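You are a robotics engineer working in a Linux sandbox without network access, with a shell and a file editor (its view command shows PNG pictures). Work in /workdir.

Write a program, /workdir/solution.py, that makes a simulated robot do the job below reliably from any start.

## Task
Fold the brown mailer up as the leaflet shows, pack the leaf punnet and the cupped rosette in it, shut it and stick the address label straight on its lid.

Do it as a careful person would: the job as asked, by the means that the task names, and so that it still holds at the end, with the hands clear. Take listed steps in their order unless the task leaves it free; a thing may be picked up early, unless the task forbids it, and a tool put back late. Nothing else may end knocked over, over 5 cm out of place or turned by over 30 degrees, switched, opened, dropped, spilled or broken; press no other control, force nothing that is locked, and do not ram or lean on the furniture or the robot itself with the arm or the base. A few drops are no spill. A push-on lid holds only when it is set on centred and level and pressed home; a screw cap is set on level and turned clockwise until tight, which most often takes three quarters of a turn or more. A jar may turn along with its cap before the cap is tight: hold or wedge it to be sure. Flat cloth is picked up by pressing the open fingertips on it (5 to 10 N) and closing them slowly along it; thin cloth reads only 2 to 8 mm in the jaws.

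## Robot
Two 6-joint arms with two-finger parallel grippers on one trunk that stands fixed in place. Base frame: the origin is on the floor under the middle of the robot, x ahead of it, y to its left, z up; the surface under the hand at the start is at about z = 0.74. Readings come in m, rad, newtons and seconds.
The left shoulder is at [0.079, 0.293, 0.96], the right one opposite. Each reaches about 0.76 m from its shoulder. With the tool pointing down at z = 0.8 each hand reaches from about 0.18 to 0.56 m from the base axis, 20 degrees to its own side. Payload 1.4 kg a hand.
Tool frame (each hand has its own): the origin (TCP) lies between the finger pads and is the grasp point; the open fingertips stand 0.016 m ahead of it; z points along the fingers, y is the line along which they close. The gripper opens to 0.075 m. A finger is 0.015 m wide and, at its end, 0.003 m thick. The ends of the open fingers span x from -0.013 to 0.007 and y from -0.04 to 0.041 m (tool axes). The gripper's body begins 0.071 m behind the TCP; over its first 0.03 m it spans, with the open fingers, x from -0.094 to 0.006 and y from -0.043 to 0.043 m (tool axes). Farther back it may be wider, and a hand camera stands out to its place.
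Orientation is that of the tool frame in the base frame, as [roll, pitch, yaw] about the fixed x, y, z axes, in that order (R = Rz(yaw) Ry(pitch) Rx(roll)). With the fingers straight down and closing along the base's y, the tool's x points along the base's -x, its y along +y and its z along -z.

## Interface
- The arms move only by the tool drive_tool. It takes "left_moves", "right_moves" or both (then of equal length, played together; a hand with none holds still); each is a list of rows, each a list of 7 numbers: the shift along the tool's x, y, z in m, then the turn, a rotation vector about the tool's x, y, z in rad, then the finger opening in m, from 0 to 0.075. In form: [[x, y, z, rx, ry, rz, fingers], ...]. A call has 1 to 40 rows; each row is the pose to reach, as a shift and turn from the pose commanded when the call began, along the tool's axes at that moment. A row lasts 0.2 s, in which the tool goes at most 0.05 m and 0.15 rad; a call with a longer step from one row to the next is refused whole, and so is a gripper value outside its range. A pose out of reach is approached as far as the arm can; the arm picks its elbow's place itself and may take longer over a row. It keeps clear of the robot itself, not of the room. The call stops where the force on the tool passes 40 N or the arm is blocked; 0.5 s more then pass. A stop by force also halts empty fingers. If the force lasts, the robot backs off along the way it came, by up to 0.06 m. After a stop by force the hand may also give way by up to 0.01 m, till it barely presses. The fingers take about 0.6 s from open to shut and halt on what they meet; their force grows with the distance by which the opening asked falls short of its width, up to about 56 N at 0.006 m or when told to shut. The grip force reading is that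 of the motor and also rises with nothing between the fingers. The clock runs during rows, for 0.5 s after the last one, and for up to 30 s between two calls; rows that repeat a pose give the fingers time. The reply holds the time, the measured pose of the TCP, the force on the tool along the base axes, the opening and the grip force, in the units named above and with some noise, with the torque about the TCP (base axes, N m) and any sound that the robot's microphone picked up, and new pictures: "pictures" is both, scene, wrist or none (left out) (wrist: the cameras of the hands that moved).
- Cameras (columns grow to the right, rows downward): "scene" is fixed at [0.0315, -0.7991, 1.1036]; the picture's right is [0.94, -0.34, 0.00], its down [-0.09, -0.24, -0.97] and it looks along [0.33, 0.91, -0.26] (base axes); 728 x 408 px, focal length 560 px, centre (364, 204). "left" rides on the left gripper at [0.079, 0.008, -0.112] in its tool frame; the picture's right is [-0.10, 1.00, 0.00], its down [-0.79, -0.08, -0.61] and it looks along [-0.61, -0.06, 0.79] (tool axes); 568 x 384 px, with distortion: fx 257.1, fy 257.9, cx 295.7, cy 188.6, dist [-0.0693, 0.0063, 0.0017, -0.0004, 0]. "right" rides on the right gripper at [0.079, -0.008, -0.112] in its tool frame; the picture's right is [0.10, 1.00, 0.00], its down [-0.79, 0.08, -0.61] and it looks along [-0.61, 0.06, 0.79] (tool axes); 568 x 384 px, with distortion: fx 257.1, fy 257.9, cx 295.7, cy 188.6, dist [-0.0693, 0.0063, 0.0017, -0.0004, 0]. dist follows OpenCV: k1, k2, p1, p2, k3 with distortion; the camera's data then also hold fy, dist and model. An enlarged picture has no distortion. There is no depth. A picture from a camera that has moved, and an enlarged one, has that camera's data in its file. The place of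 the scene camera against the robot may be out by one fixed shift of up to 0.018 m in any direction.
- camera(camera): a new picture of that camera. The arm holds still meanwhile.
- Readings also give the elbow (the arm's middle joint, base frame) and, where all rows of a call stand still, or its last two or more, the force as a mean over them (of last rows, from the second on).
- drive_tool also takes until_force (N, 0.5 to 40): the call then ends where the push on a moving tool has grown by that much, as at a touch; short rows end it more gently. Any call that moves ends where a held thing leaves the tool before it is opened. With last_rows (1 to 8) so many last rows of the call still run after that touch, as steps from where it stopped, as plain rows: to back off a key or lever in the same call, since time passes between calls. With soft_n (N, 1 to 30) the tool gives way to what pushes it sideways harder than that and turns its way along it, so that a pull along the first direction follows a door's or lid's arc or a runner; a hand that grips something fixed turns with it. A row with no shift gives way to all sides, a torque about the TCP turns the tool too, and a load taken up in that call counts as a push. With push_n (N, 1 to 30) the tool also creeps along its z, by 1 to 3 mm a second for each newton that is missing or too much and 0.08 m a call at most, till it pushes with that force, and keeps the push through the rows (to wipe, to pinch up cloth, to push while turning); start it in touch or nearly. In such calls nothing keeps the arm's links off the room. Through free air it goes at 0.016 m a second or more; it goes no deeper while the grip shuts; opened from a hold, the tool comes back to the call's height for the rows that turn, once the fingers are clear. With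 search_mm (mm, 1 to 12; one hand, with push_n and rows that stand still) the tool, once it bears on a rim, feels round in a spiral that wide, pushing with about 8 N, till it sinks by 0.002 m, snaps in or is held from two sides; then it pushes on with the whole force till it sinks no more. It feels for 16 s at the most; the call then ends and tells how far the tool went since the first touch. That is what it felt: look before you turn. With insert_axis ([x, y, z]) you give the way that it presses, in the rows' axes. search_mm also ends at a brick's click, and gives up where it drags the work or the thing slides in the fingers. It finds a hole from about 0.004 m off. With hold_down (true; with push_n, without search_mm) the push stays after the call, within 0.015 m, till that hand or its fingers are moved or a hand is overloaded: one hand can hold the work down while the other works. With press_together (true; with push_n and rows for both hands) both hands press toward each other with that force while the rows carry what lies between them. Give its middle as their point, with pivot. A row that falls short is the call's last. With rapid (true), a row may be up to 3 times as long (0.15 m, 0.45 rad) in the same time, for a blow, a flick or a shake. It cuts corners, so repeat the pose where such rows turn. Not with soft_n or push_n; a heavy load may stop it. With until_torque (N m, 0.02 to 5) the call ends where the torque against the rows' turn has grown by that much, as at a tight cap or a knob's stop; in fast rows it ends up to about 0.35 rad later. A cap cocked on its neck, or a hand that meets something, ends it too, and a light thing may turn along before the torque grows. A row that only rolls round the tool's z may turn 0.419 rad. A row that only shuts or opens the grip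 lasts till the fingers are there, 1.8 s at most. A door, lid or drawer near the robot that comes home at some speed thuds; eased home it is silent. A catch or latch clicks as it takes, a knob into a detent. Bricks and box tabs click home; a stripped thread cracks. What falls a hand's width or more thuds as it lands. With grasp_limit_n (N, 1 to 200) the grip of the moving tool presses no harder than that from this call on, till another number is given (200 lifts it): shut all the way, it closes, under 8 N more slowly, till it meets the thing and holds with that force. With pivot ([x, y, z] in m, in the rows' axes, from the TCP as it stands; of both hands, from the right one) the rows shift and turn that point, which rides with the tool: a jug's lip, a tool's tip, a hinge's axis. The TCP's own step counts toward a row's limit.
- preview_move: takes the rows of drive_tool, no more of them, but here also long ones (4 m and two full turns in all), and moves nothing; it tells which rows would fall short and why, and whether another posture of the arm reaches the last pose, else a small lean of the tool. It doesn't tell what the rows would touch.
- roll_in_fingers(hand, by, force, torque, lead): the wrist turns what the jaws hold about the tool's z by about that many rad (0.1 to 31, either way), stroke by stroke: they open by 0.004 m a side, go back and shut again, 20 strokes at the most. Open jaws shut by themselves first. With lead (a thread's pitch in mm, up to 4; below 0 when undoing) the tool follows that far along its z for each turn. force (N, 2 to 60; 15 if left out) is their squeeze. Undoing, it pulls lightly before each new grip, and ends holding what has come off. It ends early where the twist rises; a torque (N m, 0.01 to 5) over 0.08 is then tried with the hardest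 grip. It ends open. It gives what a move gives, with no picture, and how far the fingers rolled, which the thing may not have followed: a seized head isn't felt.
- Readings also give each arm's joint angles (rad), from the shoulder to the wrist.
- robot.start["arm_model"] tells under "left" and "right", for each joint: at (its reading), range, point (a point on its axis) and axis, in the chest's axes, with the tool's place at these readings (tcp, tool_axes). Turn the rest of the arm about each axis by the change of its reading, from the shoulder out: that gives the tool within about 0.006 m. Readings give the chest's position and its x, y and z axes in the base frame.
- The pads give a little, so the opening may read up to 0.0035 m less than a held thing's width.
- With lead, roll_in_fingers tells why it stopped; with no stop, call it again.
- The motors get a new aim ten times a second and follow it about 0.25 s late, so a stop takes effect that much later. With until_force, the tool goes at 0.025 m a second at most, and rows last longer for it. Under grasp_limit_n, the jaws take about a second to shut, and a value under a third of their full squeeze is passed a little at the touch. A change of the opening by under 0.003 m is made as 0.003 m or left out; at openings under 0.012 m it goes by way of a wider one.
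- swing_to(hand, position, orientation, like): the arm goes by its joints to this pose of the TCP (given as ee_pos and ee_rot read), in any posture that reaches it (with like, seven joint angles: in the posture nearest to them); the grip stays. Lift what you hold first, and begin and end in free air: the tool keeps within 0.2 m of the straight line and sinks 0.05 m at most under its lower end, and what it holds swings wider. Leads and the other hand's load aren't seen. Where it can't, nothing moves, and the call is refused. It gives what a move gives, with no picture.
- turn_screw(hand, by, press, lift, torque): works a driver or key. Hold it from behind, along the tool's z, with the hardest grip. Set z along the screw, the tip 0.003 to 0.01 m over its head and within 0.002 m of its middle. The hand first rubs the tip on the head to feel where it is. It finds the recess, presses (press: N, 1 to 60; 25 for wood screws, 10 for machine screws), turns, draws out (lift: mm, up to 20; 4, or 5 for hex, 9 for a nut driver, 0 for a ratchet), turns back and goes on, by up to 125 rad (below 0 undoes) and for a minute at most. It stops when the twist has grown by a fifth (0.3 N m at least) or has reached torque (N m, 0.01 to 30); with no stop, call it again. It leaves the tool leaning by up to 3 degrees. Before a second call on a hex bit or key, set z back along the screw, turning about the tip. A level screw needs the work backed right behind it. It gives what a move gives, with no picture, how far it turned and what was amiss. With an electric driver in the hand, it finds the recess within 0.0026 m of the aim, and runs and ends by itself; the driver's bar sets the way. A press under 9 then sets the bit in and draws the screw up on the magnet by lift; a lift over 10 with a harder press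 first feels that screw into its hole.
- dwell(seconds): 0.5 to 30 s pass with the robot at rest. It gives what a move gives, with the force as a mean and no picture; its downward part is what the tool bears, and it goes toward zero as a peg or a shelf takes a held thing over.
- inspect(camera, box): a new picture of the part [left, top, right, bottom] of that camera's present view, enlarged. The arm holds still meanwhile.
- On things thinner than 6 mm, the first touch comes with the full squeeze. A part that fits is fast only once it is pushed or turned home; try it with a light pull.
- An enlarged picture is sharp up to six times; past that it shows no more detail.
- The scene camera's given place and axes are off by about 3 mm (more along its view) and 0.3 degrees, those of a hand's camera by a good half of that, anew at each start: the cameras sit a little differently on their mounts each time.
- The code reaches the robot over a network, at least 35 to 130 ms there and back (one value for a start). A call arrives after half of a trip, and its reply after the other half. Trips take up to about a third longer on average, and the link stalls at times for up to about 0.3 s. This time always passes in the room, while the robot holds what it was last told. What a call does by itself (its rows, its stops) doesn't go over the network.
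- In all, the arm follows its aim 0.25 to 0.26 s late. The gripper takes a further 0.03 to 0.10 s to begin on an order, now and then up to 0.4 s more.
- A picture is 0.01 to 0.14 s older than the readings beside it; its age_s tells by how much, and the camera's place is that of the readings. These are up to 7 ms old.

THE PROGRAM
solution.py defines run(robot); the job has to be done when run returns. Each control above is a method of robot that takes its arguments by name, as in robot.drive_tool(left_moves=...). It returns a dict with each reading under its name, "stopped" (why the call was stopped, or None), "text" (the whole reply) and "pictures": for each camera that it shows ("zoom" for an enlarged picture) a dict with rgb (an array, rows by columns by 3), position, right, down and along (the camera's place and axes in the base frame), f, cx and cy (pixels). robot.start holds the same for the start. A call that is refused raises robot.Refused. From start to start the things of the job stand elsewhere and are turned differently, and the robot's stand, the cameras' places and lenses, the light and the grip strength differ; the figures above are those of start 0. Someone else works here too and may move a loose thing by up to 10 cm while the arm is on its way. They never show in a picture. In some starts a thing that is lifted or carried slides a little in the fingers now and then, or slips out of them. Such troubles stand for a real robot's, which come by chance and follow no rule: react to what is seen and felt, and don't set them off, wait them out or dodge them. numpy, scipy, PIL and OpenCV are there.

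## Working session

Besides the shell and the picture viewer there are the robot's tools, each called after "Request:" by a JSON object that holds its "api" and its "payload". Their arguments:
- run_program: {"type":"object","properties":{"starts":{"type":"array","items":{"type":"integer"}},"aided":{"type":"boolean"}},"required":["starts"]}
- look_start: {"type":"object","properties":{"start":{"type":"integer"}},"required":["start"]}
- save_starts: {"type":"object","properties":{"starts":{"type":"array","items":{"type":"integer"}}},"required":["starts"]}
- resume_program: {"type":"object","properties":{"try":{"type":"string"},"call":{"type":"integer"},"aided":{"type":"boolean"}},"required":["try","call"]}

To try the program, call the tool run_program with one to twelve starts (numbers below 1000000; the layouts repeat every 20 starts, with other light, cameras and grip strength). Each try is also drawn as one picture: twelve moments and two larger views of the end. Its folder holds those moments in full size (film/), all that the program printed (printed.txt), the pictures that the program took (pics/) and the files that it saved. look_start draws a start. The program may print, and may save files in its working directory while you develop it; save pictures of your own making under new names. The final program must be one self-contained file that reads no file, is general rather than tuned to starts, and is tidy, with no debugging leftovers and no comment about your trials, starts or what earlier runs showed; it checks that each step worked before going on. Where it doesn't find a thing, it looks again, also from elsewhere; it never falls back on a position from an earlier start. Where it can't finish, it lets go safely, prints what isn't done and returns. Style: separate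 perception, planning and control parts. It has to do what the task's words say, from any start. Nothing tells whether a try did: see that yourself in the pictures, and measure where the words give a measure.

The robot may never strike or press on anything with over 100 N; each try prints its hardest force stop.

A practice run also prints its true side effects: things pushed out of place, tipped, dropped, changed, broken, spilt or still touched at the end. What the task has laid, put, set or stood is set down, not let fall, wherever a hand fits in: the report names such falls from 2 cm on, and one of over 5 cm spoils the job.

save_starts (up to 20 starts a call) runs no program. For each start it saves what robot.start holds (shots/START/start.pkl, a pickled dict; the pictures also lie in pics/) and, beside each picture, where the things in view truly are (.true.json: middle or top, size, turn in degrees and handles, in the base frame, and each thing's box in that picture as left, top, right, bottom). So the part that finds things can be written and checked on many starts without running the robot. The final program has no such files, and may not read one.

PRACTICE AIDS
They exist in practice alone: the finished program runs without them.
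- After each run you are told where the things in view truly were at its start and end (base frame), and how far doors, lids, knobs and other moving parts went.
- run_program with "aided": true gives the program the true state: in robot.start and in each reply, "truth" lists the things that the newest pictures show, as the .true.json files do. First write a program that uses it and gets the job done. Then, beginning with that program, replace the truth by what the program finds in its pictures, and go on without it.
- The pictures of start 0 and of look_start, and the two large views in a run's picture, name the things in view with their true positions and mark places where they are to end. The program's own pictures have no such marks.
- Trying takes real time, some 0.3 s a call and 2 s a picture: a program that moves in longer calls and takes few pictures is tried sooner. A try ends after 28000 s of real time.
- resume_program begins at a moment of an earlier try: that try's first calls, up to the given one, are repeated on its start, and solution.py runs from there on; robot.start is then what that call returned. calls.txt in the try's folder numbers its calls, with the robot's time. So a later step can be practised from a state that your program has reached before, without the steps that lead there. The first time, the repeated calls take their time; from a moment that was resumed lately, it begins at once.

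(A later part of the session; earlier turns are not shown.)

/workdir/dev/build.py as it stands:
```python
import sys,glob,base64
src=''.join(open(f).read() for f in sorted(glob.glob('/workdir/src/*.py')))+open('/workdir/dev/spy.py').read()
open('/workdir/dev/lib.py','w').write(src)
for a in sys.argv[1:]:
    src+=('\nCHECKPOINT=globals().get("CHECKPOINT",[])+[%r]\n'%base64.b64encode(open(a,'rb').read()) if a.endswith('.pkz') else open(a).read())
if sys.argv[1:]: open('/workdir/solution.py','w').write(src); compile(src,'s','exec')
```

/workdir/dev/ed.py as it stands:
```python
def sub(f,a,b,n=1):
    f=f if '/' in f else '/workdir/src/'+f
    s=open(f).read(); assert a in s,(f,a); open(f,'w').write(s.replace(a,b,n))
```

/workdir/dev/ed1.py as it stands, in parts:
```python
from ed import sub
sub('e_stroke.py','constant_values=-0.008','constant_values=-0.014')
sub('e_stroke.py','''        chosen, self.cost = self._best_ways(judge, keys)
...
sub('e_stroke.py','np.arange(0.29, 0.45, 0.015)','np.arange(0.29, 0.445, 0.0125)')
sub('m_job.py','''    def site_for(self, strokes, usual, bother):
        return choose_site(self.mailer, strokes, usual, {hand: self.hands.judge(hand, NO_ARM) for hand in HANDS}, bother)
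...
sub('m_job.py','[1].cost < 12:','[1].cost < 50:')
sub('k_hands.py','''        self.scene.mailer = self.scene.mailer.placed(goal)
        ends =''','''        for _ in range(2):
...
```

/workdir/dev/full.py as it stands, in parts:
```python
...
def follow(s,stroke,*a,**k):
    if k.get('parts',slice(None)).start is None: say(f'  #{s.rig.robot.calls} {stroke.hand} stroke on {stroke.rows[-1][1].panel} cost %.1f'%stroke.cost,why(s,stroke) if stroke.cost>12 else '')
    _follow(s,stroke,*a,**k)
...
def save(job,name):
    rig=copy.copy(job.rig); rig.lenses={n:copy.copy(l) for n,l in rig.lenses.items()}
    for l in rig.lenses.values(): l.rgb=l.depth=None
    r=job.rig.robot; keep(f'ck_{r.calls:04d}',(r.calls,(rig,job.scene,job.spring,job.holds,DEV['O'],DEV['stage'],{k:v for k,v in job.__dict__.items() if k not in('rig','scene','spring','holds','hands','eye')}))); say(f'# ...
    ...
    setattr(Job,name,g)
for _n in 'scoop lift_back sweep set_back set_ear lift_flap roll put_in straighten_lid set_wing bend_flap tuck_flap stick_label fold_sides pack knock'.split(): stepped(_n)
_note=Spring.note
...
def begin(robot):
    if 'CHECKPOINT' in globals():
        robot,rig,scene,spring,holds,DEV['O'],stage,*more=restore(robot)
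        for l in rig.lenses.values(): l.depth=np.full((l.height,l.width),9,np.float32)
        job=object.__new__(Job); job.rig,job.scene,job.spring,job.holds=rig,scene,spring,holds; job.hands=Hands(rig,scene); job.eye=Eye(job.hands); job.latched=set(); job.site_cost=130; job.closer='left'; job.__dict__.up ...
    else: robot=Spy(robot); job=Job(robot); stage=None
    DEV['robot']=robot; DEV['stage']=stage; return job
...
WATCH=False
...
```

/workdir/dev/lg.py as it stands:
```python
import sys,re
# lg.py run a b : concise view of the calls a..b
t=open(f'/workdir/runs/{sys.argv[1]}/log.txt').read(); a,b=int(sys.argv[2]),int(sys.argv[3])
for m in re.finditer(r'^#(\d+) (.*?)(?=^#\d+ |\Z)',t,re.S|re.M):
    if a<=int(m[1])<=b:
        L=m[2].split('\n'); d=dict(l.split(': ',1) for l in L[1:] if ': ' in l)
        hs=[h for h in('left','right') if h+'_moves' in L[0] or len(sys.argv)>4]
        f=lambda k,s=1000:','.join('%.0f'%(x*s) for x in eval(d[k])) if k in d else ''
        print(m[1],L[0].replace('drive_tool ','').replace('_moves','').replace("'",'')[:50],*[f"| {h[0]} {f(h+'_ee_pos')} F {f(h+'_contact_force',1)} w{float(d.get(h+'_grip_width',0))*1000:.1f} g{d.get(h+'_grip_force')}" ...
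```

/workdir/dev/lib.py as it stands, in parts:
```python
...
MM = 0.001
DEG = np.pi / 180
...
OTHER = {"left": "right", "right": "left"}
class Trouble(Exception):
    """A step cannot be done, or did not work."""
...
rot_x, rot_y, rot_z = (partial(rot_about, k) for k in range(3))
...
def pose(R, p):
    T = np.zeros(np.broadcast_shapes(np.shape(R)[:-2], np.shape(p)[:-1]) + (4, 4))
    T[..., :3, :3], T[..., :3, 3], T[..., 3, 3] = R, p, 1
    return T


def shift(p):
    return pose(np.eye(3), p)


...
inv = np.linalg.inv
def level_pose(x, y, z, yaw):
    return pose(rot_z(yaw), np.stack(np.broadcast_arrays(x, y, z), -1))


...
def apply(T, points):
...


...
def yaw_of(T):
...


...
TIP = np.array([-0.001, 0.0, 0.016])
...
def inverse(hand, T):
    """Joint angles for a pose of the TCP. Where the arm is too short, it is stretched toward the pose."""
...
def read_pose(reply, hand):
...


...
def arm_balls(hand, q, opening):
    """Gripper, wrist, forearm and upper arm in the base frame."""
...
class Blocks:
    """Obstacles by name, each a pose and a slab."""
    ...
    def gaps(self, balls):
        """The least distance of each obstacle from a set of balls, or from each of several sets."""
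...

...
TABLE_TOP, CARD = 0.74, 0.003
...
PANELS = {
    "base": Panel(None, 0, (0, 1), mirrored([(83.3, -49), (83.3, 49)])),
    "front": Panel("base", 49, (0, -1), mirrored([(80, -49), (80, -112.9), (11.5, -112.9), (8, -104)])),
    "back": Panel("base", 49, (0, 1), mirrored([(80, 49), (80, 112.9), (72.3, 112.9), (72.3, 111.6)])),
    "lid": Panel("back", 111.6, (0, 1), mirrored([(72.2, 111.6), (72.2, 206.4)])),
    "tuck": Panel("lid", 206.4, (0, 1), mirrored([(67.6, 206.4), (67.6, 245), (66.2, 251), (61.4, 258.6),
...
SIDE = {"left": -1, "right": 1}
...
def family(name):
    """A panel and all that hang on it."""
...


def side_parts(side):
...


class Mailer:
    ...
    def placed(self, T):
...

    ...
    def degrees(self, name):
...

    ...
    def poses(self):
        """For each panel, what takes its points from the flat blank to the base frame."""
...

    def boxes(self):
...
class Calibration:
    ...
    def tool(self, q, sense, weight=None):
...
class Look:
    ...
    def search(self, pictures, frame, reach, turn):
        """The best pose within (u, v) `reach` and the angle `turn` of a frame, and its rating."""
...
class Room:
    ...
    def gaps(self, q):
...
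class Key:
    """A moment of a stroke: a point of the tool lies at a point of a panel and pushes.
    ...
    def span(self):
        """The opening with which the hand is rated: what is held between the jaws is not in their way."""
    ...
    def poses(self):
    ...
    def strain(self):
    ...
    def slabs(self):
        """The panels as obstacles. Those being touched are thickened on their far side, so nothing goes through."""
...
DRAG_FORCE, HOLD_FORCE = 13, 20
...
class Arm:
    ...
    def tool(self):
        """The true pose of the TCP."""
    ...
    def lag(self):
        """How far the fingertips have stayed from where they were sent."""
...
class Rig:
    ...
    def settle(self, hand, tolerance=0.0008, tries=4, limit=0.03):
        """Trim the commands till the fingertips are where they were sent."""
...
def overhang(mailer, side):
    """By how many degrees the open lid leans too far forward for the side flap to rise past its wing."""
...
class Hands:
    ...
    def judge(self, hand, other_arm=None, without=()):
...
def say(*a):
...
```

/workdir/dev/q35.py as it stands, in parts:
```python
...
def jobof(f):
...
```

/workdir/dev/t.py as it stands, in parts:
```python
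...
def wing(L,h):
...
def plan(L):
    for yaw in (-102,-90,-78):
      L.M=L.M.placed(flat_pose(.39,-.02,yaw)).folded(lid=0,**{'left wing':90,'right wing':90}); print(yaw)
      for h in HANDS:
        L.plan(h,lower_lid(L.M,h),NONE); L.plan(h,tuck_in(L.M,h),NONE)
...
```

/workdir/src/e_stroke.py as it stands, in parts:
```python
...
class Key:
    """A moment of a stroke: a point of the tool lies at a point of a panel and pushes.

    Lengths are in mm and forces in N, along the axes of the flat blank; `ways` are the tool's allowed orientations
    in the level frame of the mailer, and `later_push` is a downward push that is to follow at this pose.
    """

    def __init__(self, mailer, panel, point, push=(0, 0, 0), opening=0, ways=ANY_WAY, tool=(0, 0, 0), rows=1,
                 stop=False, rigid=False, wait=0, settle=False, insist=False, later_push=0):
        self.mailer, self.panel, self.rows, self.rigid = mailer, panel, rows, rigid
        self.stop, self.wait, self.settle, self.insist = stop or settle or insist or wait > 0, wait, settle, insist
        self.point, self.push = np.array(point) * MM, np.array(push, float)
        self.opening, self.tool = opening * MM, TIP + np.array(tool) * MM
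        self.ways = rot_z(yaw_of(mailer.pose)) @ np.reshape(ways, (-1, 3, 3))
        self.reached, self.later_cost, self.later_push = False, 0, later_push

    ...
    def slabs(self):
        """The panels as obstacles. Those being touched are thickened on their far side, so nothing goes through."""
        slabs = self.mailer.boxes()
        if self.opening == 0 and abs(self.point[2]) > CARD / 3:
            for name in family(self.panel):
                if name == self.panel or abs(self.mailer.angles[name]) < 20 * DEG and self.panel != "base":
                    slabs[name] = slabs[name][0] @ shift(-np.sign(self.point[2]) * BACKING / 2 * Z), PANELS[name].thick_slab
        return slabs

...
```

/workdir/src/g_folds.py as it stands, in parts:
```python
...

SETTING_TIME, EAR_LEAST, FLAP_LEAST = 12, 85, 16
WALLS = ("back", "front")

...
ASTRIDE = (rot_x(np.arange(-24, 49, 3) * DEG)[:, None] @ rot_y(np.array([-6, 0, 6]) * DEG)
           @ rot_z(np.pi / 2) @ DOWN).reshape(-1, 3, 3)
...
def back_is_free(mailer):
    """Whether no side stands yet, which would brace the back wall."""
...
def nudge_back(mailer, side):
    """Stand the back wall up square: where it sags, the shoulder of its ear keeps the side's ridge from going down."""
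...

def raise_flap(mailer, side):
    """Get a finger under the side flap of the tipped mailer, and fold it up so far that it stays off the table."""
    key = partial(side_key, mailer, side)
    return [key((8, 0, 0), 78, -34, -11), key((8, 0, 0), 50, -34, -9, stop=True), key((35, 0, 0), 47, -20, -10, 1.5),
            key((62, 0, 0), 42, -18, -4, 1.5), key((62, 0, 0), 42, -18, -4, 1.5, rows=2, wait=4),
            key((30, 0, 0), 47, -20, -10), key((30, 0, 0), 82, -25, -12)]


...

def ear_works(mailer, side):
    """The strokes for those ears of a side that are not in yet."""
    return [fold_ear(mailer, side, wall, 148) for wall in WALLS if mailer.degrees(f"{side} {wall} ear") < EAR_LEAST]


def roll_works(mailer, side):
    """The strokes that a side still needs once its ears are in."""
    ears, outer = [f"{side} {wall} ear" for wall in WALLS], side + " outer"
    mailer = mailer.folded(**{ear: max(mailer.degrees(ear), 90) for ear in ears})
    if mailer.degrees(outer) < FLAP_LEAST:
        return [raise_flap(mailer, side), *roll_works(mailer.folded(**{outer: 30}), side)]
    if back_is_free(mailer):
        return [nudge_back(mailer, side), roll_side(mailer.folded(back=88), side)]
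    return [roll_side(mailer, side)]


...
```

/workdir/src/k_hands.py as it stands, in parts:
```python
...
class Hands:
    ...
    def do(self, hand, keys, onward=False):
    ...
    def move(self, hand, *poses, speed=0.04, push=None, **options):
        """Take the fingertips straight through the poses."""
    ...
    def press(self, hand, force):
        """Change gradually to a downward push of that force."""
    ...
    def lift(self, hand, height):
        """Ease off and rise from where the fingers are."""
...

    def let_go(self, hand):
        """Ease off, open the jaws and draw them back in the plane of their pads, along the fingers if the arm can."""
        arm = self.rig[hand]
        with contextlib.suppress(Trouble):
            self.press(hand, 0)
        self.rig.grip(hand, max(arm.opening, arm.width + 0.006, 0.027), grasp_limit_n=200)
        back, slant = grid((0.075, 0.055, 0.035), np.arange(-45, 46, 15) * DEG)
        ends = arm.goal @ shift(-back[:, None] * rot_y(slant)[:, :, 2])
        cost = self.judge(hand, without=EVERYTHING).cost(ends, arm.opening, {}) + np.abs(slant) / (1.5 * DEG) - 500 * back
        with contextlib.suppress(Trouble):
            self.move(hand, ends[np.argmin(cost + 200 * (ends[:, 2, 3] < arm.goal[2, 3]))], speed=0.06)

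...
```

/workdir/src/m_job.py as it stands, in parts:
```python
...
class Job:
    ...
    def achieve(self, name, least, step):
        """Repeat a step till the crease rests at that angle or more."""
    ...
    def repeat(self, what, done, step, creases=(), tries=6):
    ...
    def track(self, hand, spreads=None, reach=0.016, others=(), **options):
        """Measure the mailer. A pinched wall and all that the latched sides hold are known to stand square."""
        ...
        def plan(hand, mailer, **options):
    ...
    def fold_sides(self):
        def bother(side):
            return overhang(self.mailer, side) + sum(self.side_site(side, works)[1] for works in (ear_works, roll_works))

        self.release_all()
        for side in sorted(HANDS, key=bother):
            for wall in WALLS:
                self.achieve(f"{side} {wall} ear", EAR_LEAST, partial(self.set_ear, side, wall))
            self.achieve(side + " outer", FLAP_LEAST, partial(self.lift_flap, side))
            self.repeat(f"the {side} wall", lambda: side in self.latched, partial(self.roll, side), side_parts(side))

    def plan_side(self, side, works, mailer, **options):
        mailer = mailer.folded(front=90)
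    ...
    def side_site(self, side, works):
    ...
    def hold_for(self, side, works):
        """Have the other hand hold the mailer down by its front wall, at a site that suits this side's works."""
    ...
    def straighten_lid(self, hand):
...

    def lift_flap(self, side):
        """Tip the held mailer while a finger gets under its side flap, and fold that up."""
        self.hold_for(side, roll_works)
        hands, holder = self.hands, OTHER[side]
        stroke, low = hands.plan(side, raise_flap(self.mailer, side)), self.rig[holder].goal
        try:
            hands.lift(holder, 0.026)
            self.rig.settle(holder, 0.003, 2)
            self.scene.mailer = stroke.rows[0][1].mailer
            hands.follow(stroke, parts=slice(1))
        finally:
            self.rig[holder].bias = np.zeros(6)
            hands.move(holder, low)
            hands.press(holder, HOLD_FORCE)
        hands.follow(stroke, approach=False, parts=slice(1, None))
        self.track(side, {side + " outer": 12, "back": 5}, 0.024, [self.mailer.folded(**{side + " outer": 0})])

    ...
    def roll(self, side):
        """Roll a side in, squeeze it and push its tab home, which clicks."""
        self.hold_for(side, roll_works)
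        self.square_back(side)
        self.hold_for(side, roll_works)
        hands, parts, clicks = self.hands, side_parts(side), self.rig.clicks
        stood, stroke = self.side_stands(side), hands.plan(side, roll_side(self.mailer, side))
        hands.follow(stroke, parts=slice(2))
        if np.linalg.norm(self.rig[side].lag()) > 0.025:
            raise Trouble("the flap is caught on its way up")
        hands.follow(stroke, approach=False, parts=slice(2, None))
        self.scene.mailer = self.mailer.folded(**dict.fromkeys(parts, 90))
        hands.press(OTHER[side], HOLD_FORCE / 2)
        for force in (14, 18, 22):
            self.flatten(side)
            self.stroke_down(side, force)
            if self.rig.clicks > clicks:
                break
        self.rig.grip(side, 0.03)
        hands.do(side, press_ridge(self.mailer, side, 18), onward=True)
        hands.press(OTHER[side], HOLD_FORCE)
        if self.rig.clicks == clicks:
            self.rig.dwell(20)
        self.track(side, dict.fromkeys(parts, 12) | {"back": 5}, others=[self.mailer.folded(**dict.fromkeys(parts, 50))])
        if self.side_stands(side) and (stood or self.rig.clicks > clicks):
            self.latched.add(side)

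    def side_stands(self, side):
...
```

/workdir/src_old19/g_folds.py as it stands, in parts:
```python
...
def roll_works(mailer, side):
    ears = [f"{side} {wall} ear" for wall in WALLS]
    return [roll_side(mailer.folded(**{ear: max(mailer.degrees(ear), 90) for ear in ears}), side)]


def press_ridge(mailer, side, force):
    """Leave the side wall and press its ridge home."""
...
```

```bash
cd /workdir/dev; cat > q40.py <<'EOF'
exec(open('/workdir/dev/q35.py').read().split("if __name__=='__main__':\n  for")[0])
import sys
def calls(d):
    t=open(d+'/log.txt').read(); out={}
    for m in re.finditer(r'^#(\d+) (.*?)(?=^#\d+ |\Z)',t,re.S|re.M):
        L=m[2].split('\n'); r={}
        for l in L[1:]:
            k,_,v=l.partition(': ')
            if re.match(r'(left|right)_(ee_pos|ee_rot|grip_width|grip_force|contact_force)$',k): r[k]=eval(v)
        out[int(m[1])]=(L[0],r)
    return out
if __name__=='__main__':
 for run in sys.argv[1:]:
  for d in sorted(glob.glob(f'/workdir/runs/{run}_start*')):
    t=open(d+'/dev.txt').read(); C=calls(d); last=None
    for blk in re.split(r'(?m)^(?=#\d+ roll)',t)[1:]:
        blk=re.split(r'(?m)^#\d+ (?:set_ear|lift_flap|pack|end)',blk)[0]
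        c0,_,side=blk.split()[:3]; s=SIDE[side]
        m=re.search(r'#(\d+) \w+ stroke on \w+ inner',blk)
        if not m: continue
        c=int(m[1]); trs=[f for f in sorted(glob.glob(d+'/tr_*.pkz')) if int(f[-8:-4])<=c]
        line=[l for l in t.splitlines() if f'#{int(trs[-1][-8:-4])} track' in l][-1]
        if re.search(side[0]+r't[=?]\d\d',line): continue
        x,y,z,yaw=map(float,re.search(r'\((\S+) (\S+) (\S+) (\S+)\)',line).groups())
        P=level_pose(x*MM,y*MM,TABLE_TOP+CARD/2,yaw*DEG)
        job=jobof(d+'/ck_%04d.pkz'%int(c0[1:])); arm=job.rig[side]; out=[]
        for k in range(c+1,c+16):
            head,r=C[k]
            if 'grasp_limit' in head: break
            if side+'_moves' not in head: continue
            T=arm.calibration.tool(inverse(side,read_pose(r,side)),0); w=r[side+'_grip_width']
            tips=[apply(inv(P)@T,TIP+Y*w/2*e)*1000 for e in(1,-1)]; p=min(tips,key=lambda p:p[0]*s)
            out.append((w,'%.0f,%.0f,%.0f'%(83.3-p[0]*s,p[1],p[2]-63),np.hypot(83.3-p[0]*s,p[2]-63)))
        i=next((i for i,o in enumerate(out) if o[0]>0.06),None)
        if i is None: continue
        fl=re.search(r'flat w(\S+)',blk)
        print(d[-2:],side[0],c,' '.join('%s(r%.0f)'%o[1:] for o in out[max(i-1,0):i+3]),'flat',fl and fl[1],'CLICK'*('click' in blk))
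EOF
python3 q40.py 123 117
```

```text
60 l 277 11,-7,54(r55) 20,5,44(r49) 54,-7,-0(r54) 46,-6,-24(r52) flat 8.6 CLICK
60 r 404 10,-12,52(r53) 37,-11,46(r59) 55,-16,-9(r56) 44,-13,-28(r53) flat 8.6 CLICK
61 r 283 9,-9,51(r52) 42,-6,48(r64) 60,-6,-0(r60) 46,-5,-25(r52) flat 8.7 
61 l 473 13,-10,46(r48) 40,-9,41(r58) 56,-18,-13(r58) 43,-12,-35(r56) flat 8.7 CLICK
62 r 265 10,-9,48(r49) 43,-2,46(r63) 61,-5,-1(r61) 47,-3,-27(r54) flat 8.4 
63 l 267 11,-7,52(r53) 37,-9,44(r58) 47,-14,-4(r47) 7,-11,-36(r37) flat 2.5 
63 r 413 10,-9,50(r51) 41,-6,48(r63) 59,-10,-3(r59) 49,-9,-29(r57) flat 8.5 CLICK
64 l 381 17,-10,55(r58) 39,-9,46(r60) 59,-11,-3(r59) 47,-7,-27(r54) flat 8.6 CLICK
64 r 538 10,-11,50(r51) 44,-7,51(r68) 61,-9,3(r61) 46,-9,-24(r52) flat 8.6 CLICK
65 l 284 10,-13,55(r56) 36,-13,50(r61) 47,-17,-4(r47) 8,-15,-35(r36) flat 3.7 
65 l 327 13,-10,52(r54) 46,-9,53(r70) 64,-11,11(r65) 59,-11,8(r60) flat 0.0 
65 r 533 13,-10,53(r54) 45,-8,50(r68) 58,-13,-8(r59) 48,-12,-30(r57) flat 8.5 CLICK
66 l 276 10,-8,55(r56) 38,-6,45(r59) 49,-11,-1(r49) 35,-4,-9(r37) flat 2.5 
66 r 619 11,-14,49(r50) 42,-11,44(r61) 54,-17,-11(r56) 49,-14,-33(r59) flat 8.6 CLICK
67 r 280 10,-10,49(r50) 33,-7,44(r55) 53,-11,-4(r53) 43,-10,-27(r51) flat 8.4 CLICK
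67 l 411 16,-12,53(r55) 36,-10,42(r56) 55,-12,-7(r55) 45,-8,-28(r54) flat 8.4 CLICK
68 l 271 9,-11,48(r49) 41,-8,47(r62) 58,-11,-1(r58) 47,-11,-26(r54) flat 8.6 
68 r 442 10,-10,48(r49) 41,-7,47(r63) 55,-11,-4(r55) 44,-8,-27(r52) flat 8.6 
69 l 268 10,-9,51(r52) 25,5,47(r53) 52,1,-4(r52) 47,-1,-25(r54) flat 8.7 
70 r 281 13,-9,51(r52) 40,-9,45(r60) 49,-15,-3(r50) 10,-13,-36(r37) flat 2.5 
70 r 327 10,-10,49(r50) 38,-6,49(r62) 60,-6,1(r60) 48,-3,-21(r53) flat 8.4 
71 l 282 10,-8,51(r52) 39,-5,49(r63) 58,-12,-0(r58) 46,-10,-25(r52) flat 8.4 
40 l 272 7,-9,51(r51) 25,3,48(r54) 54,-0,5(r55) 53,-0,3(r53) flat 8.6 
41 l 361 11,-8,52(r53) 46,-7,48(r66) 63,-10,5(r63) 47,-9,-1(r47) flat 0.0 
41 r 509 8,-12,48(r48) 39,-7,46(r60) 56,-9,-4(r56) 47,-10,-29(r55) flat 8.4 CLICK
42 l 250 8,-6,51(r51) 15,1,45(r47) 51,-3,-0(r51) 44,-2,-22(r50) flat 8.6 CLICK
42 r 388 8,-10,50(r51) 38,-6,47(r60) 54,-10,-3(r54) 44,-10,-27(r51) flat 8.6 CLICK
45 l 268 10,-7,54(r55) 38,-8,48(r61) 59,-8,-1(r59) 45,-6,-25(r52) flat 8.5 CLICK
45 r 383 11,-7,49(r51) 41,-4,47(r62) 58,-7,-3(r58) 48,-6,-28(r56) flat 8.5 CLICK
46 l 346 12,-9,51(r52) 39,-10,47(r61) 58,-12,-3(r58) 50,-10,-28(r57) flat 8.6 CLICK
46 r 477 11,-10,48(r49) 40,-5,46(r61) 55,-7,-4(r55) 46,-7,-29(r54) flat 8.6 CLICK
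48 l 282 11,-10,51(r53) 37,-6,48(r61) 60,-8,2(r60) 49,-8,-22(r53) flat 8.7 
49 l 314 12,-7,50(r52) 41,-8,49(r63) 59,-10,-2(r59) 46,-8,-25(r52) flat 8.6 
49 r 584 10,-9,48(r49) 16,2,40(r42) 51,-4,-6(r51) 46,-3,-28(r53) flat 8.6 CLICK
50 l 341 6,-9,51(r51) 42,-2,46(r63) 60,-6,-0(r60) 46,-3,-25(r53) flat 8.8 CLICK
50 r 478 11,-10,49(r50) 40,-7,46(r61) 54,-10,-7(r54) 44,-11,-32(r55) flat 8.8 CLICK
51 r 394 13,-8,50(r51) 41,-11,45(r61) 57,-14,-8(r57) 45,-10,-29(r54) flat 8.5 CLICK
51 l 538 8,-11,46(r46) 40,-8,45(r60) 55,-12,-7(r55) 48,-11,-29(r56) flat 8.8 CLICK
52 l 282 10,-8,52(r53) 36,-9,45(r57) 54,-11,-5(r54) 42,-10,-26(r49) flat 8.6 CLICK
52 r 421 10,-8,50(r51) 42,-5,50(r65) 58,-8,-0(r58) 48,-8,-24(r54) flat 8.4 CLICK
56 l 280 13,-4,53(r54) 44,-2,48(r65) 60,-4,-2(r60) flat 8.5 CLICK
56 r 395 12,-9,51(r53) 41,-5,51(r65) 57,-9,-0(r57) 47,-9,-26(r54) flat 8.4 CLICK
```

```bash
cd /workdir/dev; cp -r ../src ../src_old22; python3 - <<'EOF'
from ed import sub
import re
s=open('/workdir/src/g_folds.py').read()
a=s.index('def raise_flap'); b=s.index('def ear_works')
s=s[:a]+'''def curled(mailer, side):
    return mailer.degrees(side + " top") + mailer.degrees(side + " inner") > 28


def curl_flap(mailer, side):
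    """Get a finger under the side flap, sweep it up past the wing and curl it inward, so that it stays ahead of the wing."""
    key, start = partial(side_key, mailer, side), max(mailer.degrees(side + " outer"), 8)
    return [key((start, 0, 0), 78, -34, -11), key((start, 0, 0), 50, -34, -9, stop=True),
            key((max(start, 35), 0, 0), 47, -20, -10, 1.5), key((max(start, 62), 0, 0), 38, -14, -4, 1.5),
            key((91, 0, 0), 28, -8, -3, 2, stop=True), key((91, 30, 0), 26, -8, -3, 2.5, rows=4),
            key((91, 60, 10), 29, -8, -3, 2.5, 1, rows=4), key((91, 85, 20), 32, -8, -3, 2.5, 1.5, rows=5),
            key((91, 85, 20), 32, -8, -3, 2.5, 1.5, rows=2, wait=6), key((80, 60, 10), 32, -8, -3, rows=4),
            key(CURL, 32, -8, -8), key(CURL, 32, -20, -40)]


def roll_side(mailer, side):
    """Bring the jaws round a curled flap: the lower finger stands its outer wall up, and the upper one rolls in the rest."""
    s, key, start = SIDE[side], partial(side_key, mailer, side), [mailer.degrees(name) for name in side_parts(side)]
    round_it = key((90, 85, 88), 44, -5, -1.5, opening=18, rows=5, stop=True, later_push=20)
    if sum(start) > 235:
        return [key(start, -20, -5, -14, opening=36), key(start, 40, -5, -14, opening=36), round_it]

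    def outer(angles, tilt, opening, push=0, down=0, w=-2, **options):
        folded = mailer.folded(**dict(zip(side_parts(side), angles)))
        return Key(folded, side + " outer", (s * 131, -8, w), (-s * down, 0, push), opening, rot_y(s * tilt * DEG) @ ASTRIDE,
                   (0, -s * opening / 2, 0), **options)

    lean = max(start[0], 30)
    outside = outer((lean, 0, 0), 52, 54)
    outside.point += outside.mailer.poses()[side + " outer"][:3, :3].T @ mailer.pose[:3, :3] @ [s * 0.06, 0, 0.01]
    outside.mailer = mailer.folded(**{side + " outer": lean})
    return [outside, outer((lean, 55, 55), 52, 54, w=-6, rows=8), outer((max(lean, 72), 50, 45), 50, 54, 3, rows=4),
            outer((91, 45, 35), 45, 54, 4, rows=5, stop=True), outer((91, 55, 40), 22, 50, 4, 1.5, rows=5),
            outer((91, 65, 55), 0, 45, 3, 2, rows=5, stop=True), key((91, 72, 55), 45, -6, -3, 1, 2.5, 46, rows=4, stop=True),
            key((90, 75, 80), 45, -5, -3, 2, 0.5, 36, rows=5, stop=True), round_it]


'''+s[b:]
open('/workdir/src/g_folds.py','w').write(s)
sub('g_folds.py','''    ears, outer = [f"{side} {wall} ear" for wall in WALLS], side + " outer"
    mailer = mailer.folded(**{ear: max(mailer.degrees(ear), 90) for ear in ears})
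    if mailer.degrees(outer) < FLAP_LEAST:
        return [raise_flap(mailer, side), *roll_works(mailer.folded(**{outer: 30}), side)]
''','''    ears = [f"{side} {wall} ear" for wall in WALLS]
    mailer = mailer.folded(**{ear: max(mailer.degrees(ear), 90) for ear in ears})
    if not curled(mailer, side):
        return [curl_flap(mailer, side), *roll_works(mailer.folded(**dict(zip(side_parts(side), CURL))), side)]
''')
sub('g_folds.py','''SETTING_TIME, EAR_LEAST, FLAP_LEAST = 12, 85, 16
''','''SETTING_TIME, EAR_LEAST, FLAP_LEAST, CURL = 12, 85, 16, (52, 45, 10)
''')
sub('m_job.py','''            self.achieve(side + " outer", FLAP_LEAST, partial(self.lift_flap, side))
            self.repeat(f"the {side} wall", lambda: side in self.latched, partial(self.roll, side), side_parts(side))
''','''            self.repeat(f"the {side} wall", lambda: side in self.latched,
                        lambda: (self.roll if curled(self.mailer, side) else self.curl)(side), side_parts(side), 8)
''')
s=open('/workdir/src/m_job.py').read()
a=s.index('    def lift_flap'); b=s.index('        self.scene.mailer = self.mailer.folded(**dict.fromkeys(parts, 90))')
s=s[:a]+'''    def curl(self, side):
        """Curl a side flap. One that is up already, yet straight, may have caught under the wing."""
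        raised = self.mailer.degrees(side + " outer") > FLAP_LEAST
        self.hold_for(side, roll_works)
        if raised or overhang(self.mailer, side) > 0:
            self.straighten_lid(side)
            self.hold_for(side, roll_works)
        hands, parts = self.hands, side_parts(side)
        stroke = hands.plan(side, curl_flap(self.mailer, side))
        with contextlib.nullcontext() if raised else hands.tipping(OTHER[side]):
            self.scene.mailer = stroke.rows[0][1].mailer
            hands.follow(stroke, parts=slice(1))
        hands.follow(stroke, approach=False, parts=slice(1, 2))
        if np.linalg.norm(self.rig[side].lag()) > 0.025:
            raise Trouble("the flap is caught on its way up")
        hands.follow(stroke, approach=False, parts=slice(2, None))
        straight = [self.mailer.folded(**dict(zip(parts, (angle, 0, 0)))) for angle in (50, 0)]
        self.track(side, dict.fromkeys(parts, 12) | {"back": 5}, 0.024, straight)

    def roll(self, side):
        """Roll a curled side in, squeeze it and push its tab home, which clicks."""
        hands, parts, clicks = self.hands, side_parts(side), self.rig.clicks
        self.hold_for(side, roll_works)
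        if back_is_free(self.mailer):
            hands.do(side, nudge_back(self.mailer, side))
            self.track(side, {"back": 4, "lid": 4} | dict.fromkeys(parts, 4))
        stood = self.side_stands(side)
        hands.do(side, roll_side(self.mailer, side))
'''+s[b:]
open('/workdir/src/m_job.py','w').write(s)
sub('k_hands.py','''    def let_go(self, hand):''','''    @contextlib.contextmanager
    def tipping(self, hand):
        """For a while, lift the front wall that the hand holds down."""
        low = self.rig[hand].goal
        try:
            self.lift(hand, 0.026)
            self.rig.settle(hand, 0.003, 2)
            yield
        finally:
            self.rig[hand].bias = np.zeros(6)
            self.move(hand, low)
            self.press(hand, HOLD_FORCE)

    def let_go(self, hand):''')
EOF
sed -i 's/set_ear lift_flap roll/set_ear curl roll/' full.py; python3 build.py; cat > q41.py <<'EOF'
exec(open('/workdir/dev/q35.py').read().split("if __name__=='__main__':\n  for")[0])
for d in sorted(glob.glob('/workdir/runs/123_*')):
  for l in open(d+'/dev.txt'):
    m=re.match(r'#(\d+) lift_flap (\w+)',l)
    if not m: continue
    job=jobof(d+'/ck_%04d.pkz'%int(m[1])); side=m[2]
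    site,best=job.side_site(side,roll_works)
    S=job.plan_side(side,roll_works,job.mailer.placed(site))
    print(d[-2:],side,'(%.0f %.0f %.0f)'%(*site[:2,3]*1000,yaw_of(site)/DEG),'%.1f'%best,['%.1f'%s.cost for s in S],flush=True)
EOF
timeout 500 python3 q41.py
```

```text
60 left (415 -20 -80) 6.8 ['0.3', '3.0', '0.8', '2.7']
60 right (428 40 -65) 9.0 ['3.5', '2.8', '2.7']
61 right (428 -40 -110) 6.9 ['0.3', '3.3', '0.5', '2.8']
61 left (440 -100 -110) 5.3 ['0.3', '2.4', '2.6']
62 right (428 -40 -105) 7.3 ['0.2', '3.3', '0.5', '3.2']
63 left (415 -40 -70) 7.2 ['0.3', '3.5', '0.5', '2.9']
63 right (415 40 -95) 5.9 ['0.3', '3.1', '2.6']
64 left (403 -140 -75) 9.8 ['0.4', '4.2', '0.7', '4.5']
64 right (428 -20 -80) 5.8 ['0.3', '2.8', '2.7']
64 right (428 -20 -80) 5.8 ['0.3', '2.8', '2.7']
65 left (415 -20 -70) 7.4 ['0.3', '3.7', '0.5', '2.9']
65 right (415 80 -90) 5.8 ['0.3', '3.0', '2.6']
66 left (428 -120 -75) 8.8 ['0.3', '4.1', '0.8', '3.5']
66 right (415 20 -80) 10.8 ['4.3', '3.0', '3.5']
67 right (378 20 -75) 60.2 ['0.3', '2.7', '4.4', '2.9']
67 left (390 -200 -90) 8.3 ['0.3', '3.8', '4.2']
68 left (403 -0 -80) 6.7 ['0.2', '3.0', '0.7', '2.7']
68 right (428 120 -75) 5.6 ['0.3', '2.9', '2.5']
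69 left (415 -80 -75) 8.4 ['0.3', '4.0', '0.6', '3.6']
70 right (415 -0 -110) 7.2 ['0.3', '3.7', '0.4', '2.8']
71 left (440 120 -70) 6.2 ['0.3', '2.8', '0.5', '2.7']
```

```bash
cd /workdir/dev; cat > r2.py <<'EOF'
USE_TRUTH=False; WATCH=1
class Enough(Exception): pass
def run(robot):
    job=begin(robot)
    try:
        for _ in range(4):
            if 'left' in job.latched: break
            (job.roll if curled(job.mailer,'left') else job.curl)('left')
    except Trouble as e: say('TROUBLE',e)
    save(job,'end')
EOF
python3 build.py full.py r2.py ../runs/123_start65/ck_0272.pkz
```

```text
(no output)
```

Request:
{"api": "resume_program", "payload": {"try": "123_start65", "call": 272, "aided": true}}

```text
start 65: the program ran to its end; ended at 1057 s after 95 calls; force stops 0; side effects: post box front is still touched; picture: runs/125_start65/film.png
truly, at the start (base frame, m): brown mailer middle [0.255, -0.011, 0.741], turned -82.0 degrees; leaf punnet middle [0.49, 0.351, 0.76], turned 130.0 degrees; brown mailer inside top [0.259, -0.011, 0.743], turned -82.0 degrees; cupped rosette middle [0.413, 0.287, 0.763], turned 130.0 degrees; address label middle [0.351, -0.38, 0.815], turned -96.0 degrees; brown mailer right back ear middle [0.348, -0.1, 0.741], turned to 0.0 degrees (shut 90.0, open 0.0); brown mailer right outer wall middle [0.272, -0.125, 0.741], turned to -0.0 degrees (shut 90.0, open 0.0); brown mailer right wall top middle [0.277, -0.16, 0.741], turned to -0.0 degrees (shut 90.0, open 0.0); brown mailer left back ear middle [0.318, 0.1, 0.741], turned to 0.0 degrees (shut 90.0, open 0.0); brown mailer left lid wing middle [0.399, 0.106, 0.741], turned to 0.0 degrees (shut 90.0, open 0.0); brown mailer right inner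 wall middle [0.281, -0.193, 0.741], turned to -0.0 degrees (shut 90.0, open 0.0); brown mailer back wall middle [0.335, 0.0, 0.741], turned to -0.0 degrees (shut 90.0, open 0.0); brown mailer right lid wing middle [0.426, -0.082, 0.741], turned to 0.0 degrees (shut 90.0, open 0.0); brown mailer left inner wall middle [0.228, 0.171, 0.741], turned to -0.0 degrees (shut 90.0, open 0.0); brown mailer right front ear middle [0.191, -0.123, 0.741], turned to -0.0 degrees (shut 90.0, open 0.0); brown mailer left wall top middle [0.233, 0.137, 0.741], turned to -0.0 degrees (shut 90.0, open 0.0)
truly, at the end (base frame, m): brown mailer middle [0.408, -0.024, 0.742], turned -69.0 degrees; leaf punnet middle [0.49, 0.351, 0.76], turned 130.0 degrees; brown mailer inside top [0.412, -0.023, 0.743], turned -69.0 degrees; cupped rosette middle [0.413, 0.287, 0.763], turned 130.0 degrees; address label middle [0.351, -0.38, 0.815], turned -96.0 degrees; brown mailer right front ear middle [0.4, -0.137, 0.771], turned to -1.2 degrees (shut 90.0, open 0.0); brown mailer front wall middle [0.363, -0.042, 0.773], turned to 90.5 degrees (shut 90.0, open 0.0); brown mailer tuck flap middle [0.457, -0.005, 0.927], turned to 0.0 degrees (shut 90.0, open 0.0); brown mailer right outer wall middle [0.45, -0.132, 0.742], turned to 0.8 degrees (shut 90.0, open 0.0); brown mailer right back ear middle [0.496, -0.098, 0.771], turned to -13.6 degrees (shut 90.0, open 0.0); brown mailer back wall middle [0.455, -0.006, 0.773], turned to 88.6 degrees (shut 90.0, open 0.0); brown mailer right wall top middle [0.463, -0.164, 0.742], turned to -0.3 degrees (shut 90.0, open 0.0); brown mailer right lid wing middle [0.49, -0.094, 0.852], turned to 1.1 degrees (shut 90.0, open 0.0); brown mailer left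 lid wing middle [0.422, 0.083, 0.851], turned to -1.4 degrees (shut 90.0, open 0.0); brown mailer lid middle [0.456, -0.006, 0.852], turned to 0.8 degrees (shut 90.0, open 0.0); brown mailer left front ear middle [0.354, 0.04, 0.771], turned to 89.9 degrees (shut 90.0, open 0.0)
truly, parts that move: brown mailer right back ear turns from 90 (shut) to 0 (open) degrees: 0 at the start, -13.7 to 0 on the way, -13.6 at the end; brown mailer right outer wall turns from 90 (shut) to 0 (open) degrees: -0 at the start, -0 to 0.9 on the way, 0.8 at the end; brown mailer right wall top turns from 90 (shut) to 0 (open) degrees: -0 at the start, -0.4 to -0 on the way, -0.3 at the end; brown mailer left back ear turns from 90 (shut) to 0 (open) degrees: 0 at the start, 0 to 95 on the way, 89.4 at the end; brown mailer left lid wing turns from 90 (shut) to 0 (open) degrees: 0 at the start, -6.8 to 0.2 on the way, -1.4 at the end; brown mailer right inner wall turns from 90 (shut) to 0 (open) degrees: -0 at the start, -0 to 0.3 on the way, 0.3 at the end; brown mailer back wall turns from 90 (shut) to 0 (open) degrees: -0 at the start, -0 to 92.9 on the way, 88.6 at the end; brown mailer right lid wing turns from 90 (shut) to 0 (open) degrees: 0 at the start, 0 to 1.2 on the way, 1.1 at the end
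```

```bash
cd /workdir/dev; cat ../runs/125_start65/dev.txt | cut -c1-200
```

```text
#272 curl left t=817
#272 straighten_lid left t=817
  #272 left stroke on lid cost 0.3 
     #278 -34,195,2 / -35,192,2 lag -1,0,3 w0 F=91 B=76 lo?29 lfe=97 lbe=89 rbe=-14 (407 -25 0 -68.4) 
     #280 -35,198,50 / -35,200,35 lag -2,-4,3 w0 F=91 B=76 lo?29 lfe=97 lbe?89 rbe=-14 (407 -25 0 -68.4) 
  #283 track l2 s=0.52 F=91 B=76 lo?29 lfe=97 lbe=89 rbe=-14 (407 -25 0 -68.4) | 2.5 6.3 -0.1 -0.3°  BAD  
  #283 left stroke on left inner cost 2.1 
     #289 -202,-24,-15 / -203,-34,-9 lag -4,3,-5 w0 F=91 B=76 lo=28 lfe=97 lbe?89 rbe=-14 (407 -25 -0 -68.4) 
     #291 -188,-1,-4 / -181,-8,-3 lag 5,0,7 w0 F=91 B?76 lo=91 lt=7 li=6 lfe=97 lbe=91 rbe=-14 (407 -25 -0 -68.4) 
     #294 -189,-4,-5 / -185,-8,-3 lag -1,-3,-1 w0 F=91 B=76 lo=90 lt=62 li=51 lfe=97 lbe=92 rbe?-13 (407 -25 -0 -68.4) 
     #296 -182,-14,-41 / -185,-20,-40 lag -2,-1,-0 w0 F=91 B=76 lo=51 lt=34 li=28 lfe=97 lbe?89 rbe=-14 (407 -25 -0 -68.4) 
  #307 track l5 s=0.52 F=91 B=76 lo?51 lt=34 li=28 lfe=97 lbe=89 rbe=-14 (408 -25 0 -68.4) | 1.3 6.7 -1.5 -0.2° li-8 lt+6 BAD  
#307 roll left t=920
  #307 left stroke on back cost 1.0 
     #315 -66,143,-16 / -68,142,-10 lag -0,-0,1 w0 F=90 B=77 lo=51 lt=34 li=28 lfe?98 lbe=89 rbe?-14 (408 -24 0 -68.4) 
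     #318 -65,143,-12 / -68,142,-3 lag 1,5,7 w0 F=93 B=93 lo=51 lt=34 li=28 lfe?98 lbe=89 lw=-7 rbe?-14 (407 -24 2 -68.3) tilt u-0 v-2 
     #320 -96,179,-40 / -100,175,-30 lag 2,2,6 w0 F=90 B=88 lo?50 lt?36 li=28 lfe?98 lbe?89 rbe=-14 (407 -24 -0 -68.3) 
  #331 track l5 s=0.51 F=91 B=88 lo?51 lt?40 li?21 lfe=97 lbe?89 rbe=-14 (407 -24 -0 -68.3) | 1.2 6.6 -1.4 -0.3°  BAD  
  #331 left stroke on left inner cost 8.9 
     #336 -136,0,-1 / -131,-8,-2 lag -0,2,7 w54 F=90 B=82 lo=91 lt=36 li=28 lfe=104 lbe=94 rbe?-14 (408 -25 -0 -68.8) 
     #338 -134,1,1 / -131,-8,-2 lag 2,3,5 w46 F=90 B=82 lo=91 lt=66 li=45 lfe=110 lbe=95 rbe?-14 (408 -25 -0 -68.8) 
     #340 -198,-2,-6 / -198,-6,-3 lag 0,-1,1 w46 F=90 B=82 lo=91 lt=81 li=48 lfe=102 lbe=93 rbe?-14 (408 -25 -0 -68.8) 
     #342 -198,-1,-6 / -198,-5,-3 lag -3,-1,-2 w36 F=90 B=82 lo=89 lt=88 li=74 lfe=93 lbe=89 rbe?-14 (408 -25 0 -68.8) 
     #344 -198,-0,-4 / -197,-5,-2 lag 4,-0,2 w16 F=90 B=82 lt=76 rbe?-14 (408 -25 0 -68.8) 
  flat w8.6 moved 1.9 calls 1
  ~~ 349 heard: click
  #353 left stroke on base cost 1.1 
     #355 -75,-5,71 / -80,-10,65 lag 3,-0,7 w0 F=90 B?89 rbe=-14 (408 -24 -0 -68.8) 
     #357 -78,-20,101 / -80,-25,100 lag -0,-0,3 w0 F=90 B=89 rbe=-14 (408 -24 -0 -68.8) 
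  #367 track l5 s=0.55 F=90 B=89 rbe=-14 (408 -24 -0 -68.7) | 1.0 6.8 -1.9 -0.2° lfe+8 li+14 lt-7 BAD  
#367 end t=1057
```

```bash
cd /workdir/dev; cat > q42.py <<'EOF'
exec(open('/workdir/dev/q40.py').read().split("if __name__=='__main__':\n for run")[0])
d='/workdir/runs/125_start65'; job=jobof(d+'/ck_0307.pkz'); side='left'
M=job.mailer.folded(back=88); job.scene.mailer=M
S=job.hands.plan(side,roll_side(M,side)); J=job.hands.judge(side); print(S.cost)
for T,k in S.corners:
    P=J.parts(T[None],k.span(),k.slabs(),k.strain())
    R=M.pose[:3,:3].T@T[:3,:3]
    g=Blocks(M.boxes()); gaps=dict(zip(g.names,g.gaps(arm_balls(side,inverse(side,T),k.opening)[None,:-5])[:,0]*1000))
    print('z',R[:,2].round(2),'x',R[:,0].round(2),{n:round(float(c[0]),1) for n,c in P.items() if c[0]>0.3},'wing %.0f lid %.0f tuck %.0f'%(gaps['left wing'],gaps['lid'],gaps['tuck']))
EOF
python3 q42.py; python3 lg.py 125_start65 329 338 | cut -c1-150; ls ../runs/125_start65/film
```

```text
8.101474519491974
z [ 0.69  0.26 -0.67] x [ 0.2  -0.97 -0.16] {} wing 48 lid 84 tuck 88
z [ 0.69  0.26 -0.67] x [ 0.2  -0.97 -0.16] {} wing 7 lid 46 tuck 52
z [ 0.67  0.26 -0.7 ] x [ 0.2  -0.97 -0.16] {} wing 11 lid 33 tuck 37
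z [ 0.6   0.31 -0.74] x [ 0.22 -0.95 -0.22] {} wing 11 lid 17 tuck 21
z [ 0.34  0.45 -0.83] x [ 0.17 -0.89 -0.42] {} wing 12 lid 14 tuck 10
z [ 0.11  0.54 -0.83] x [ 0.   -0.84 -0.54] {} wing 24 lid 25 tuck 24
z [ 0.11  0.5  -0.86] x [ 0.   -0.87 -0.5 ] {'other arm': 0.3} wing 9 lid 13 tuck 15
z [ 0.11  0.5  -0.86] x [ 0.   -0.87 -0.5 ] {} wing 8 lid 12 tuck 21
z [ 0.    0.5  -0.87] x [ 0.   -0.87 -0.5 ] {'left outer': 0.3, 'other arm': 4.6} wing 11 lid 11 tuck 25
329 inspect {camera: left, box: 4}
330 inspect {camera: left, box: 4}
331 inspect {camera: scene, box: 4}
332 {left: 31} | l 334,130,812 F 0,1,1 w54.1 g0.0
333 {left: 2} | l 331,125,812 F -0,0,-2 w54.1 g0.0
334 {left: 2} | l 336,129,816 F -0,-0,-2 w54.1 g0.1
335 {left: 18} | l 371,41,821 F -6,10,7 w54.4 g1.1
336 inspect {camera: left, box: 4}
337 {left: 10} | l 370,30,803 F -3,5,3 w46.2 g1.3
338 inspect {camera: left, box: 4}
00_817s.png
01_817s.png
02_863s.png
03_863s.png
04_920s.png
05_920s.png
06_969s.png
07_969s.png
08_1025s.png
09_1025s.png
10_1057s.png
11_1057s.png
```

```bash
cd /workdir/dev; python3 - <<'EOF'
from ed import sub
sub('e_stroke.py','''    in the level frame of the mailer, and `later_push` is a downward push that is to follow at this pose.
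''','''    in the level frame of the mailer, `later_push` is a downward push that is to follow at this pose, and `shy` is
    extra room to leave in front of the open lid.
''')
sub('e_stroke.py','''settle=False, insist=False, later_push=0):
        self.mailer, self.panel, self.rows, self.rigid = mailer, panel, rows, rigid
''','''settle=False, insist=False, later_push=0, shy=0):
        self.mailer, self.panel, self.rows, self.rigid, self.shy = mailer, panel, rows, rigid, shy * MM
''')
sub('e_stroke.py','''        slabs = self.mailer.boxes()
        if self.opening == 0''','''        slabs = self.mailer.boxes()
        if self.shy:
            slabs |= {name: (slabs[name][0] @ shift(self.shy * Z), PANELS[name].slab) for name in family("lid")}
        if self.opening == 0''')
sub('g_folds.py','''    s, key, start = SIDE[side], partial(side_key, mailer, side), [mailer.degrees(name) for name in side_parts(side)]
''','''    s, key, start = SIDE[side], partial(side_key, mailer, side, shy=6), [mailer.degrees(name) for name in side_parts(side)]
''')
sub('g_folds.py','''(s * 131, -8, w), (-s * down, 0, push), opening, rot_y(s * tilt * DEG) @ ASTRIDE,
                   (0, -s * opening / 2, 0), **options)''','''(s * 131, -12, w), (-s * down, 0, push), opening, rot_y(s * tilt * DEG) @ ASTRIDE,
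                   (0, -s * opening / 2, 0), shy=14, **options)''')
EOF
python3 build.py; python3 q42.py; timeout 500 python3 q41.py
```

```text
11.286167046063374
z [ 0.69  0.26 -0.67] x [ 0.2  -0.97 -0.16] {} wing 51 lid 87 tuck 91
z [ 0.67  0.36 -0.65] x [ 0.28 -0.93 -0.22] {} wing 15 lid 53 tuck 60
z [ 0.65  0.36 -0.68] x [ 0.27 -0.93 -0.23] {} wing 19 lid 42 tuck 45
z [ 0.57  0.4  -0.72] x [ 0.29 -0.91 -0.29] {} wing 20 lid 25 tuck 29
z [ 0.32  0.54 -0.78] x [ 0.2  -0.84 -0.5 ] {} wing 27 lid 29 tuck 26
z [ 0.11  0.58 -0.81] x [ 0.   -0.81 -0.59] {} wing 33 lid 35 tuck 34
z [ 0.11  0.54 -0.83] x [ 0.   -0.84 -0.54] {'other arm': 0.7} wing 15 lid 19 tuck 20
z [ 0.11  0.54 -0.83] x [ 0.   -0.84 -0.54] {} wing 14 lid 18 tuck 25
z [ 0.    0.5  -0.87] x [ 0.   -0.87 -0.5 ] {'lid': 1.0, 'left outer': 0.3, 'left wing': 1.2, 'other arm': 4.6} wing 11 lid 11 tuck 25
60 left (428 -0 -75) 7.5 ['0.3', '3.0', '0.6', '3.6']
60 right (428 40 -65) 12.1 ['3.5', '2.8', '5.8']
61 right (440 -20 -105) 7.3 ['0.2', '3.1', '0.7', '3.3']
61 left (440 -100 -110) 6.5 ['0.3', '2.4', '3.9']
62 right (428 20 -100) 7.3 ['0.2', '3.1', '0.7', '3.2']
63 left (428 -60 -70) 8.0 ['0.4', '3.8', '0.8', '3.1']
63 right (428 40 -95) 6.3 ['0.3', '3.0', '3.0']
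64 left (403 -140 -75) 11.9 ['0.5', '4.2', '0.7', '6.5']
64 right (428 -20 -80) 6.8 ['0.3', '2.8', '3.7']
64 right (428 -20 -80) 6.7 ['0.3', '2.8', '3.6']
65 left (428 -40 -70) 8.0 ['0.3', '4.0', '0.7', '3.0']
65 right (440 40 -75) 6.0 ['0.3', '2.8', '2.9']
66 left (428 -120 -75) 10.4 ['0.4', '4.1', '0.8', '5.1']
66 right (415 -0 -75) 10.7 ['0.3', '2.9', '7.6']
67 right (440 -100 -90) 59.0 ['0.3', '3.4', '3.2', '3.0']
67 left (403 -200 -85) 14.3 ['2.9', '3.9', '7.5']
68 left (415 20 -80) 6.7 ['0.4', '2.7', '0.8', '2.9']
68 right (403 140 -85) 6.7 ['0.3', '2.9', '3.6']
69 left (428 -60 -70) 11.6 ['0.4', '4.1', '0.4', '6.6']
70 right (428 -0 -110) 7.4 ['0.3', '3.6', '0.6', '2.9']
71 left (440 100 -70) 6.9 ['0.3', '2.8', '0.5', '3.4']
```

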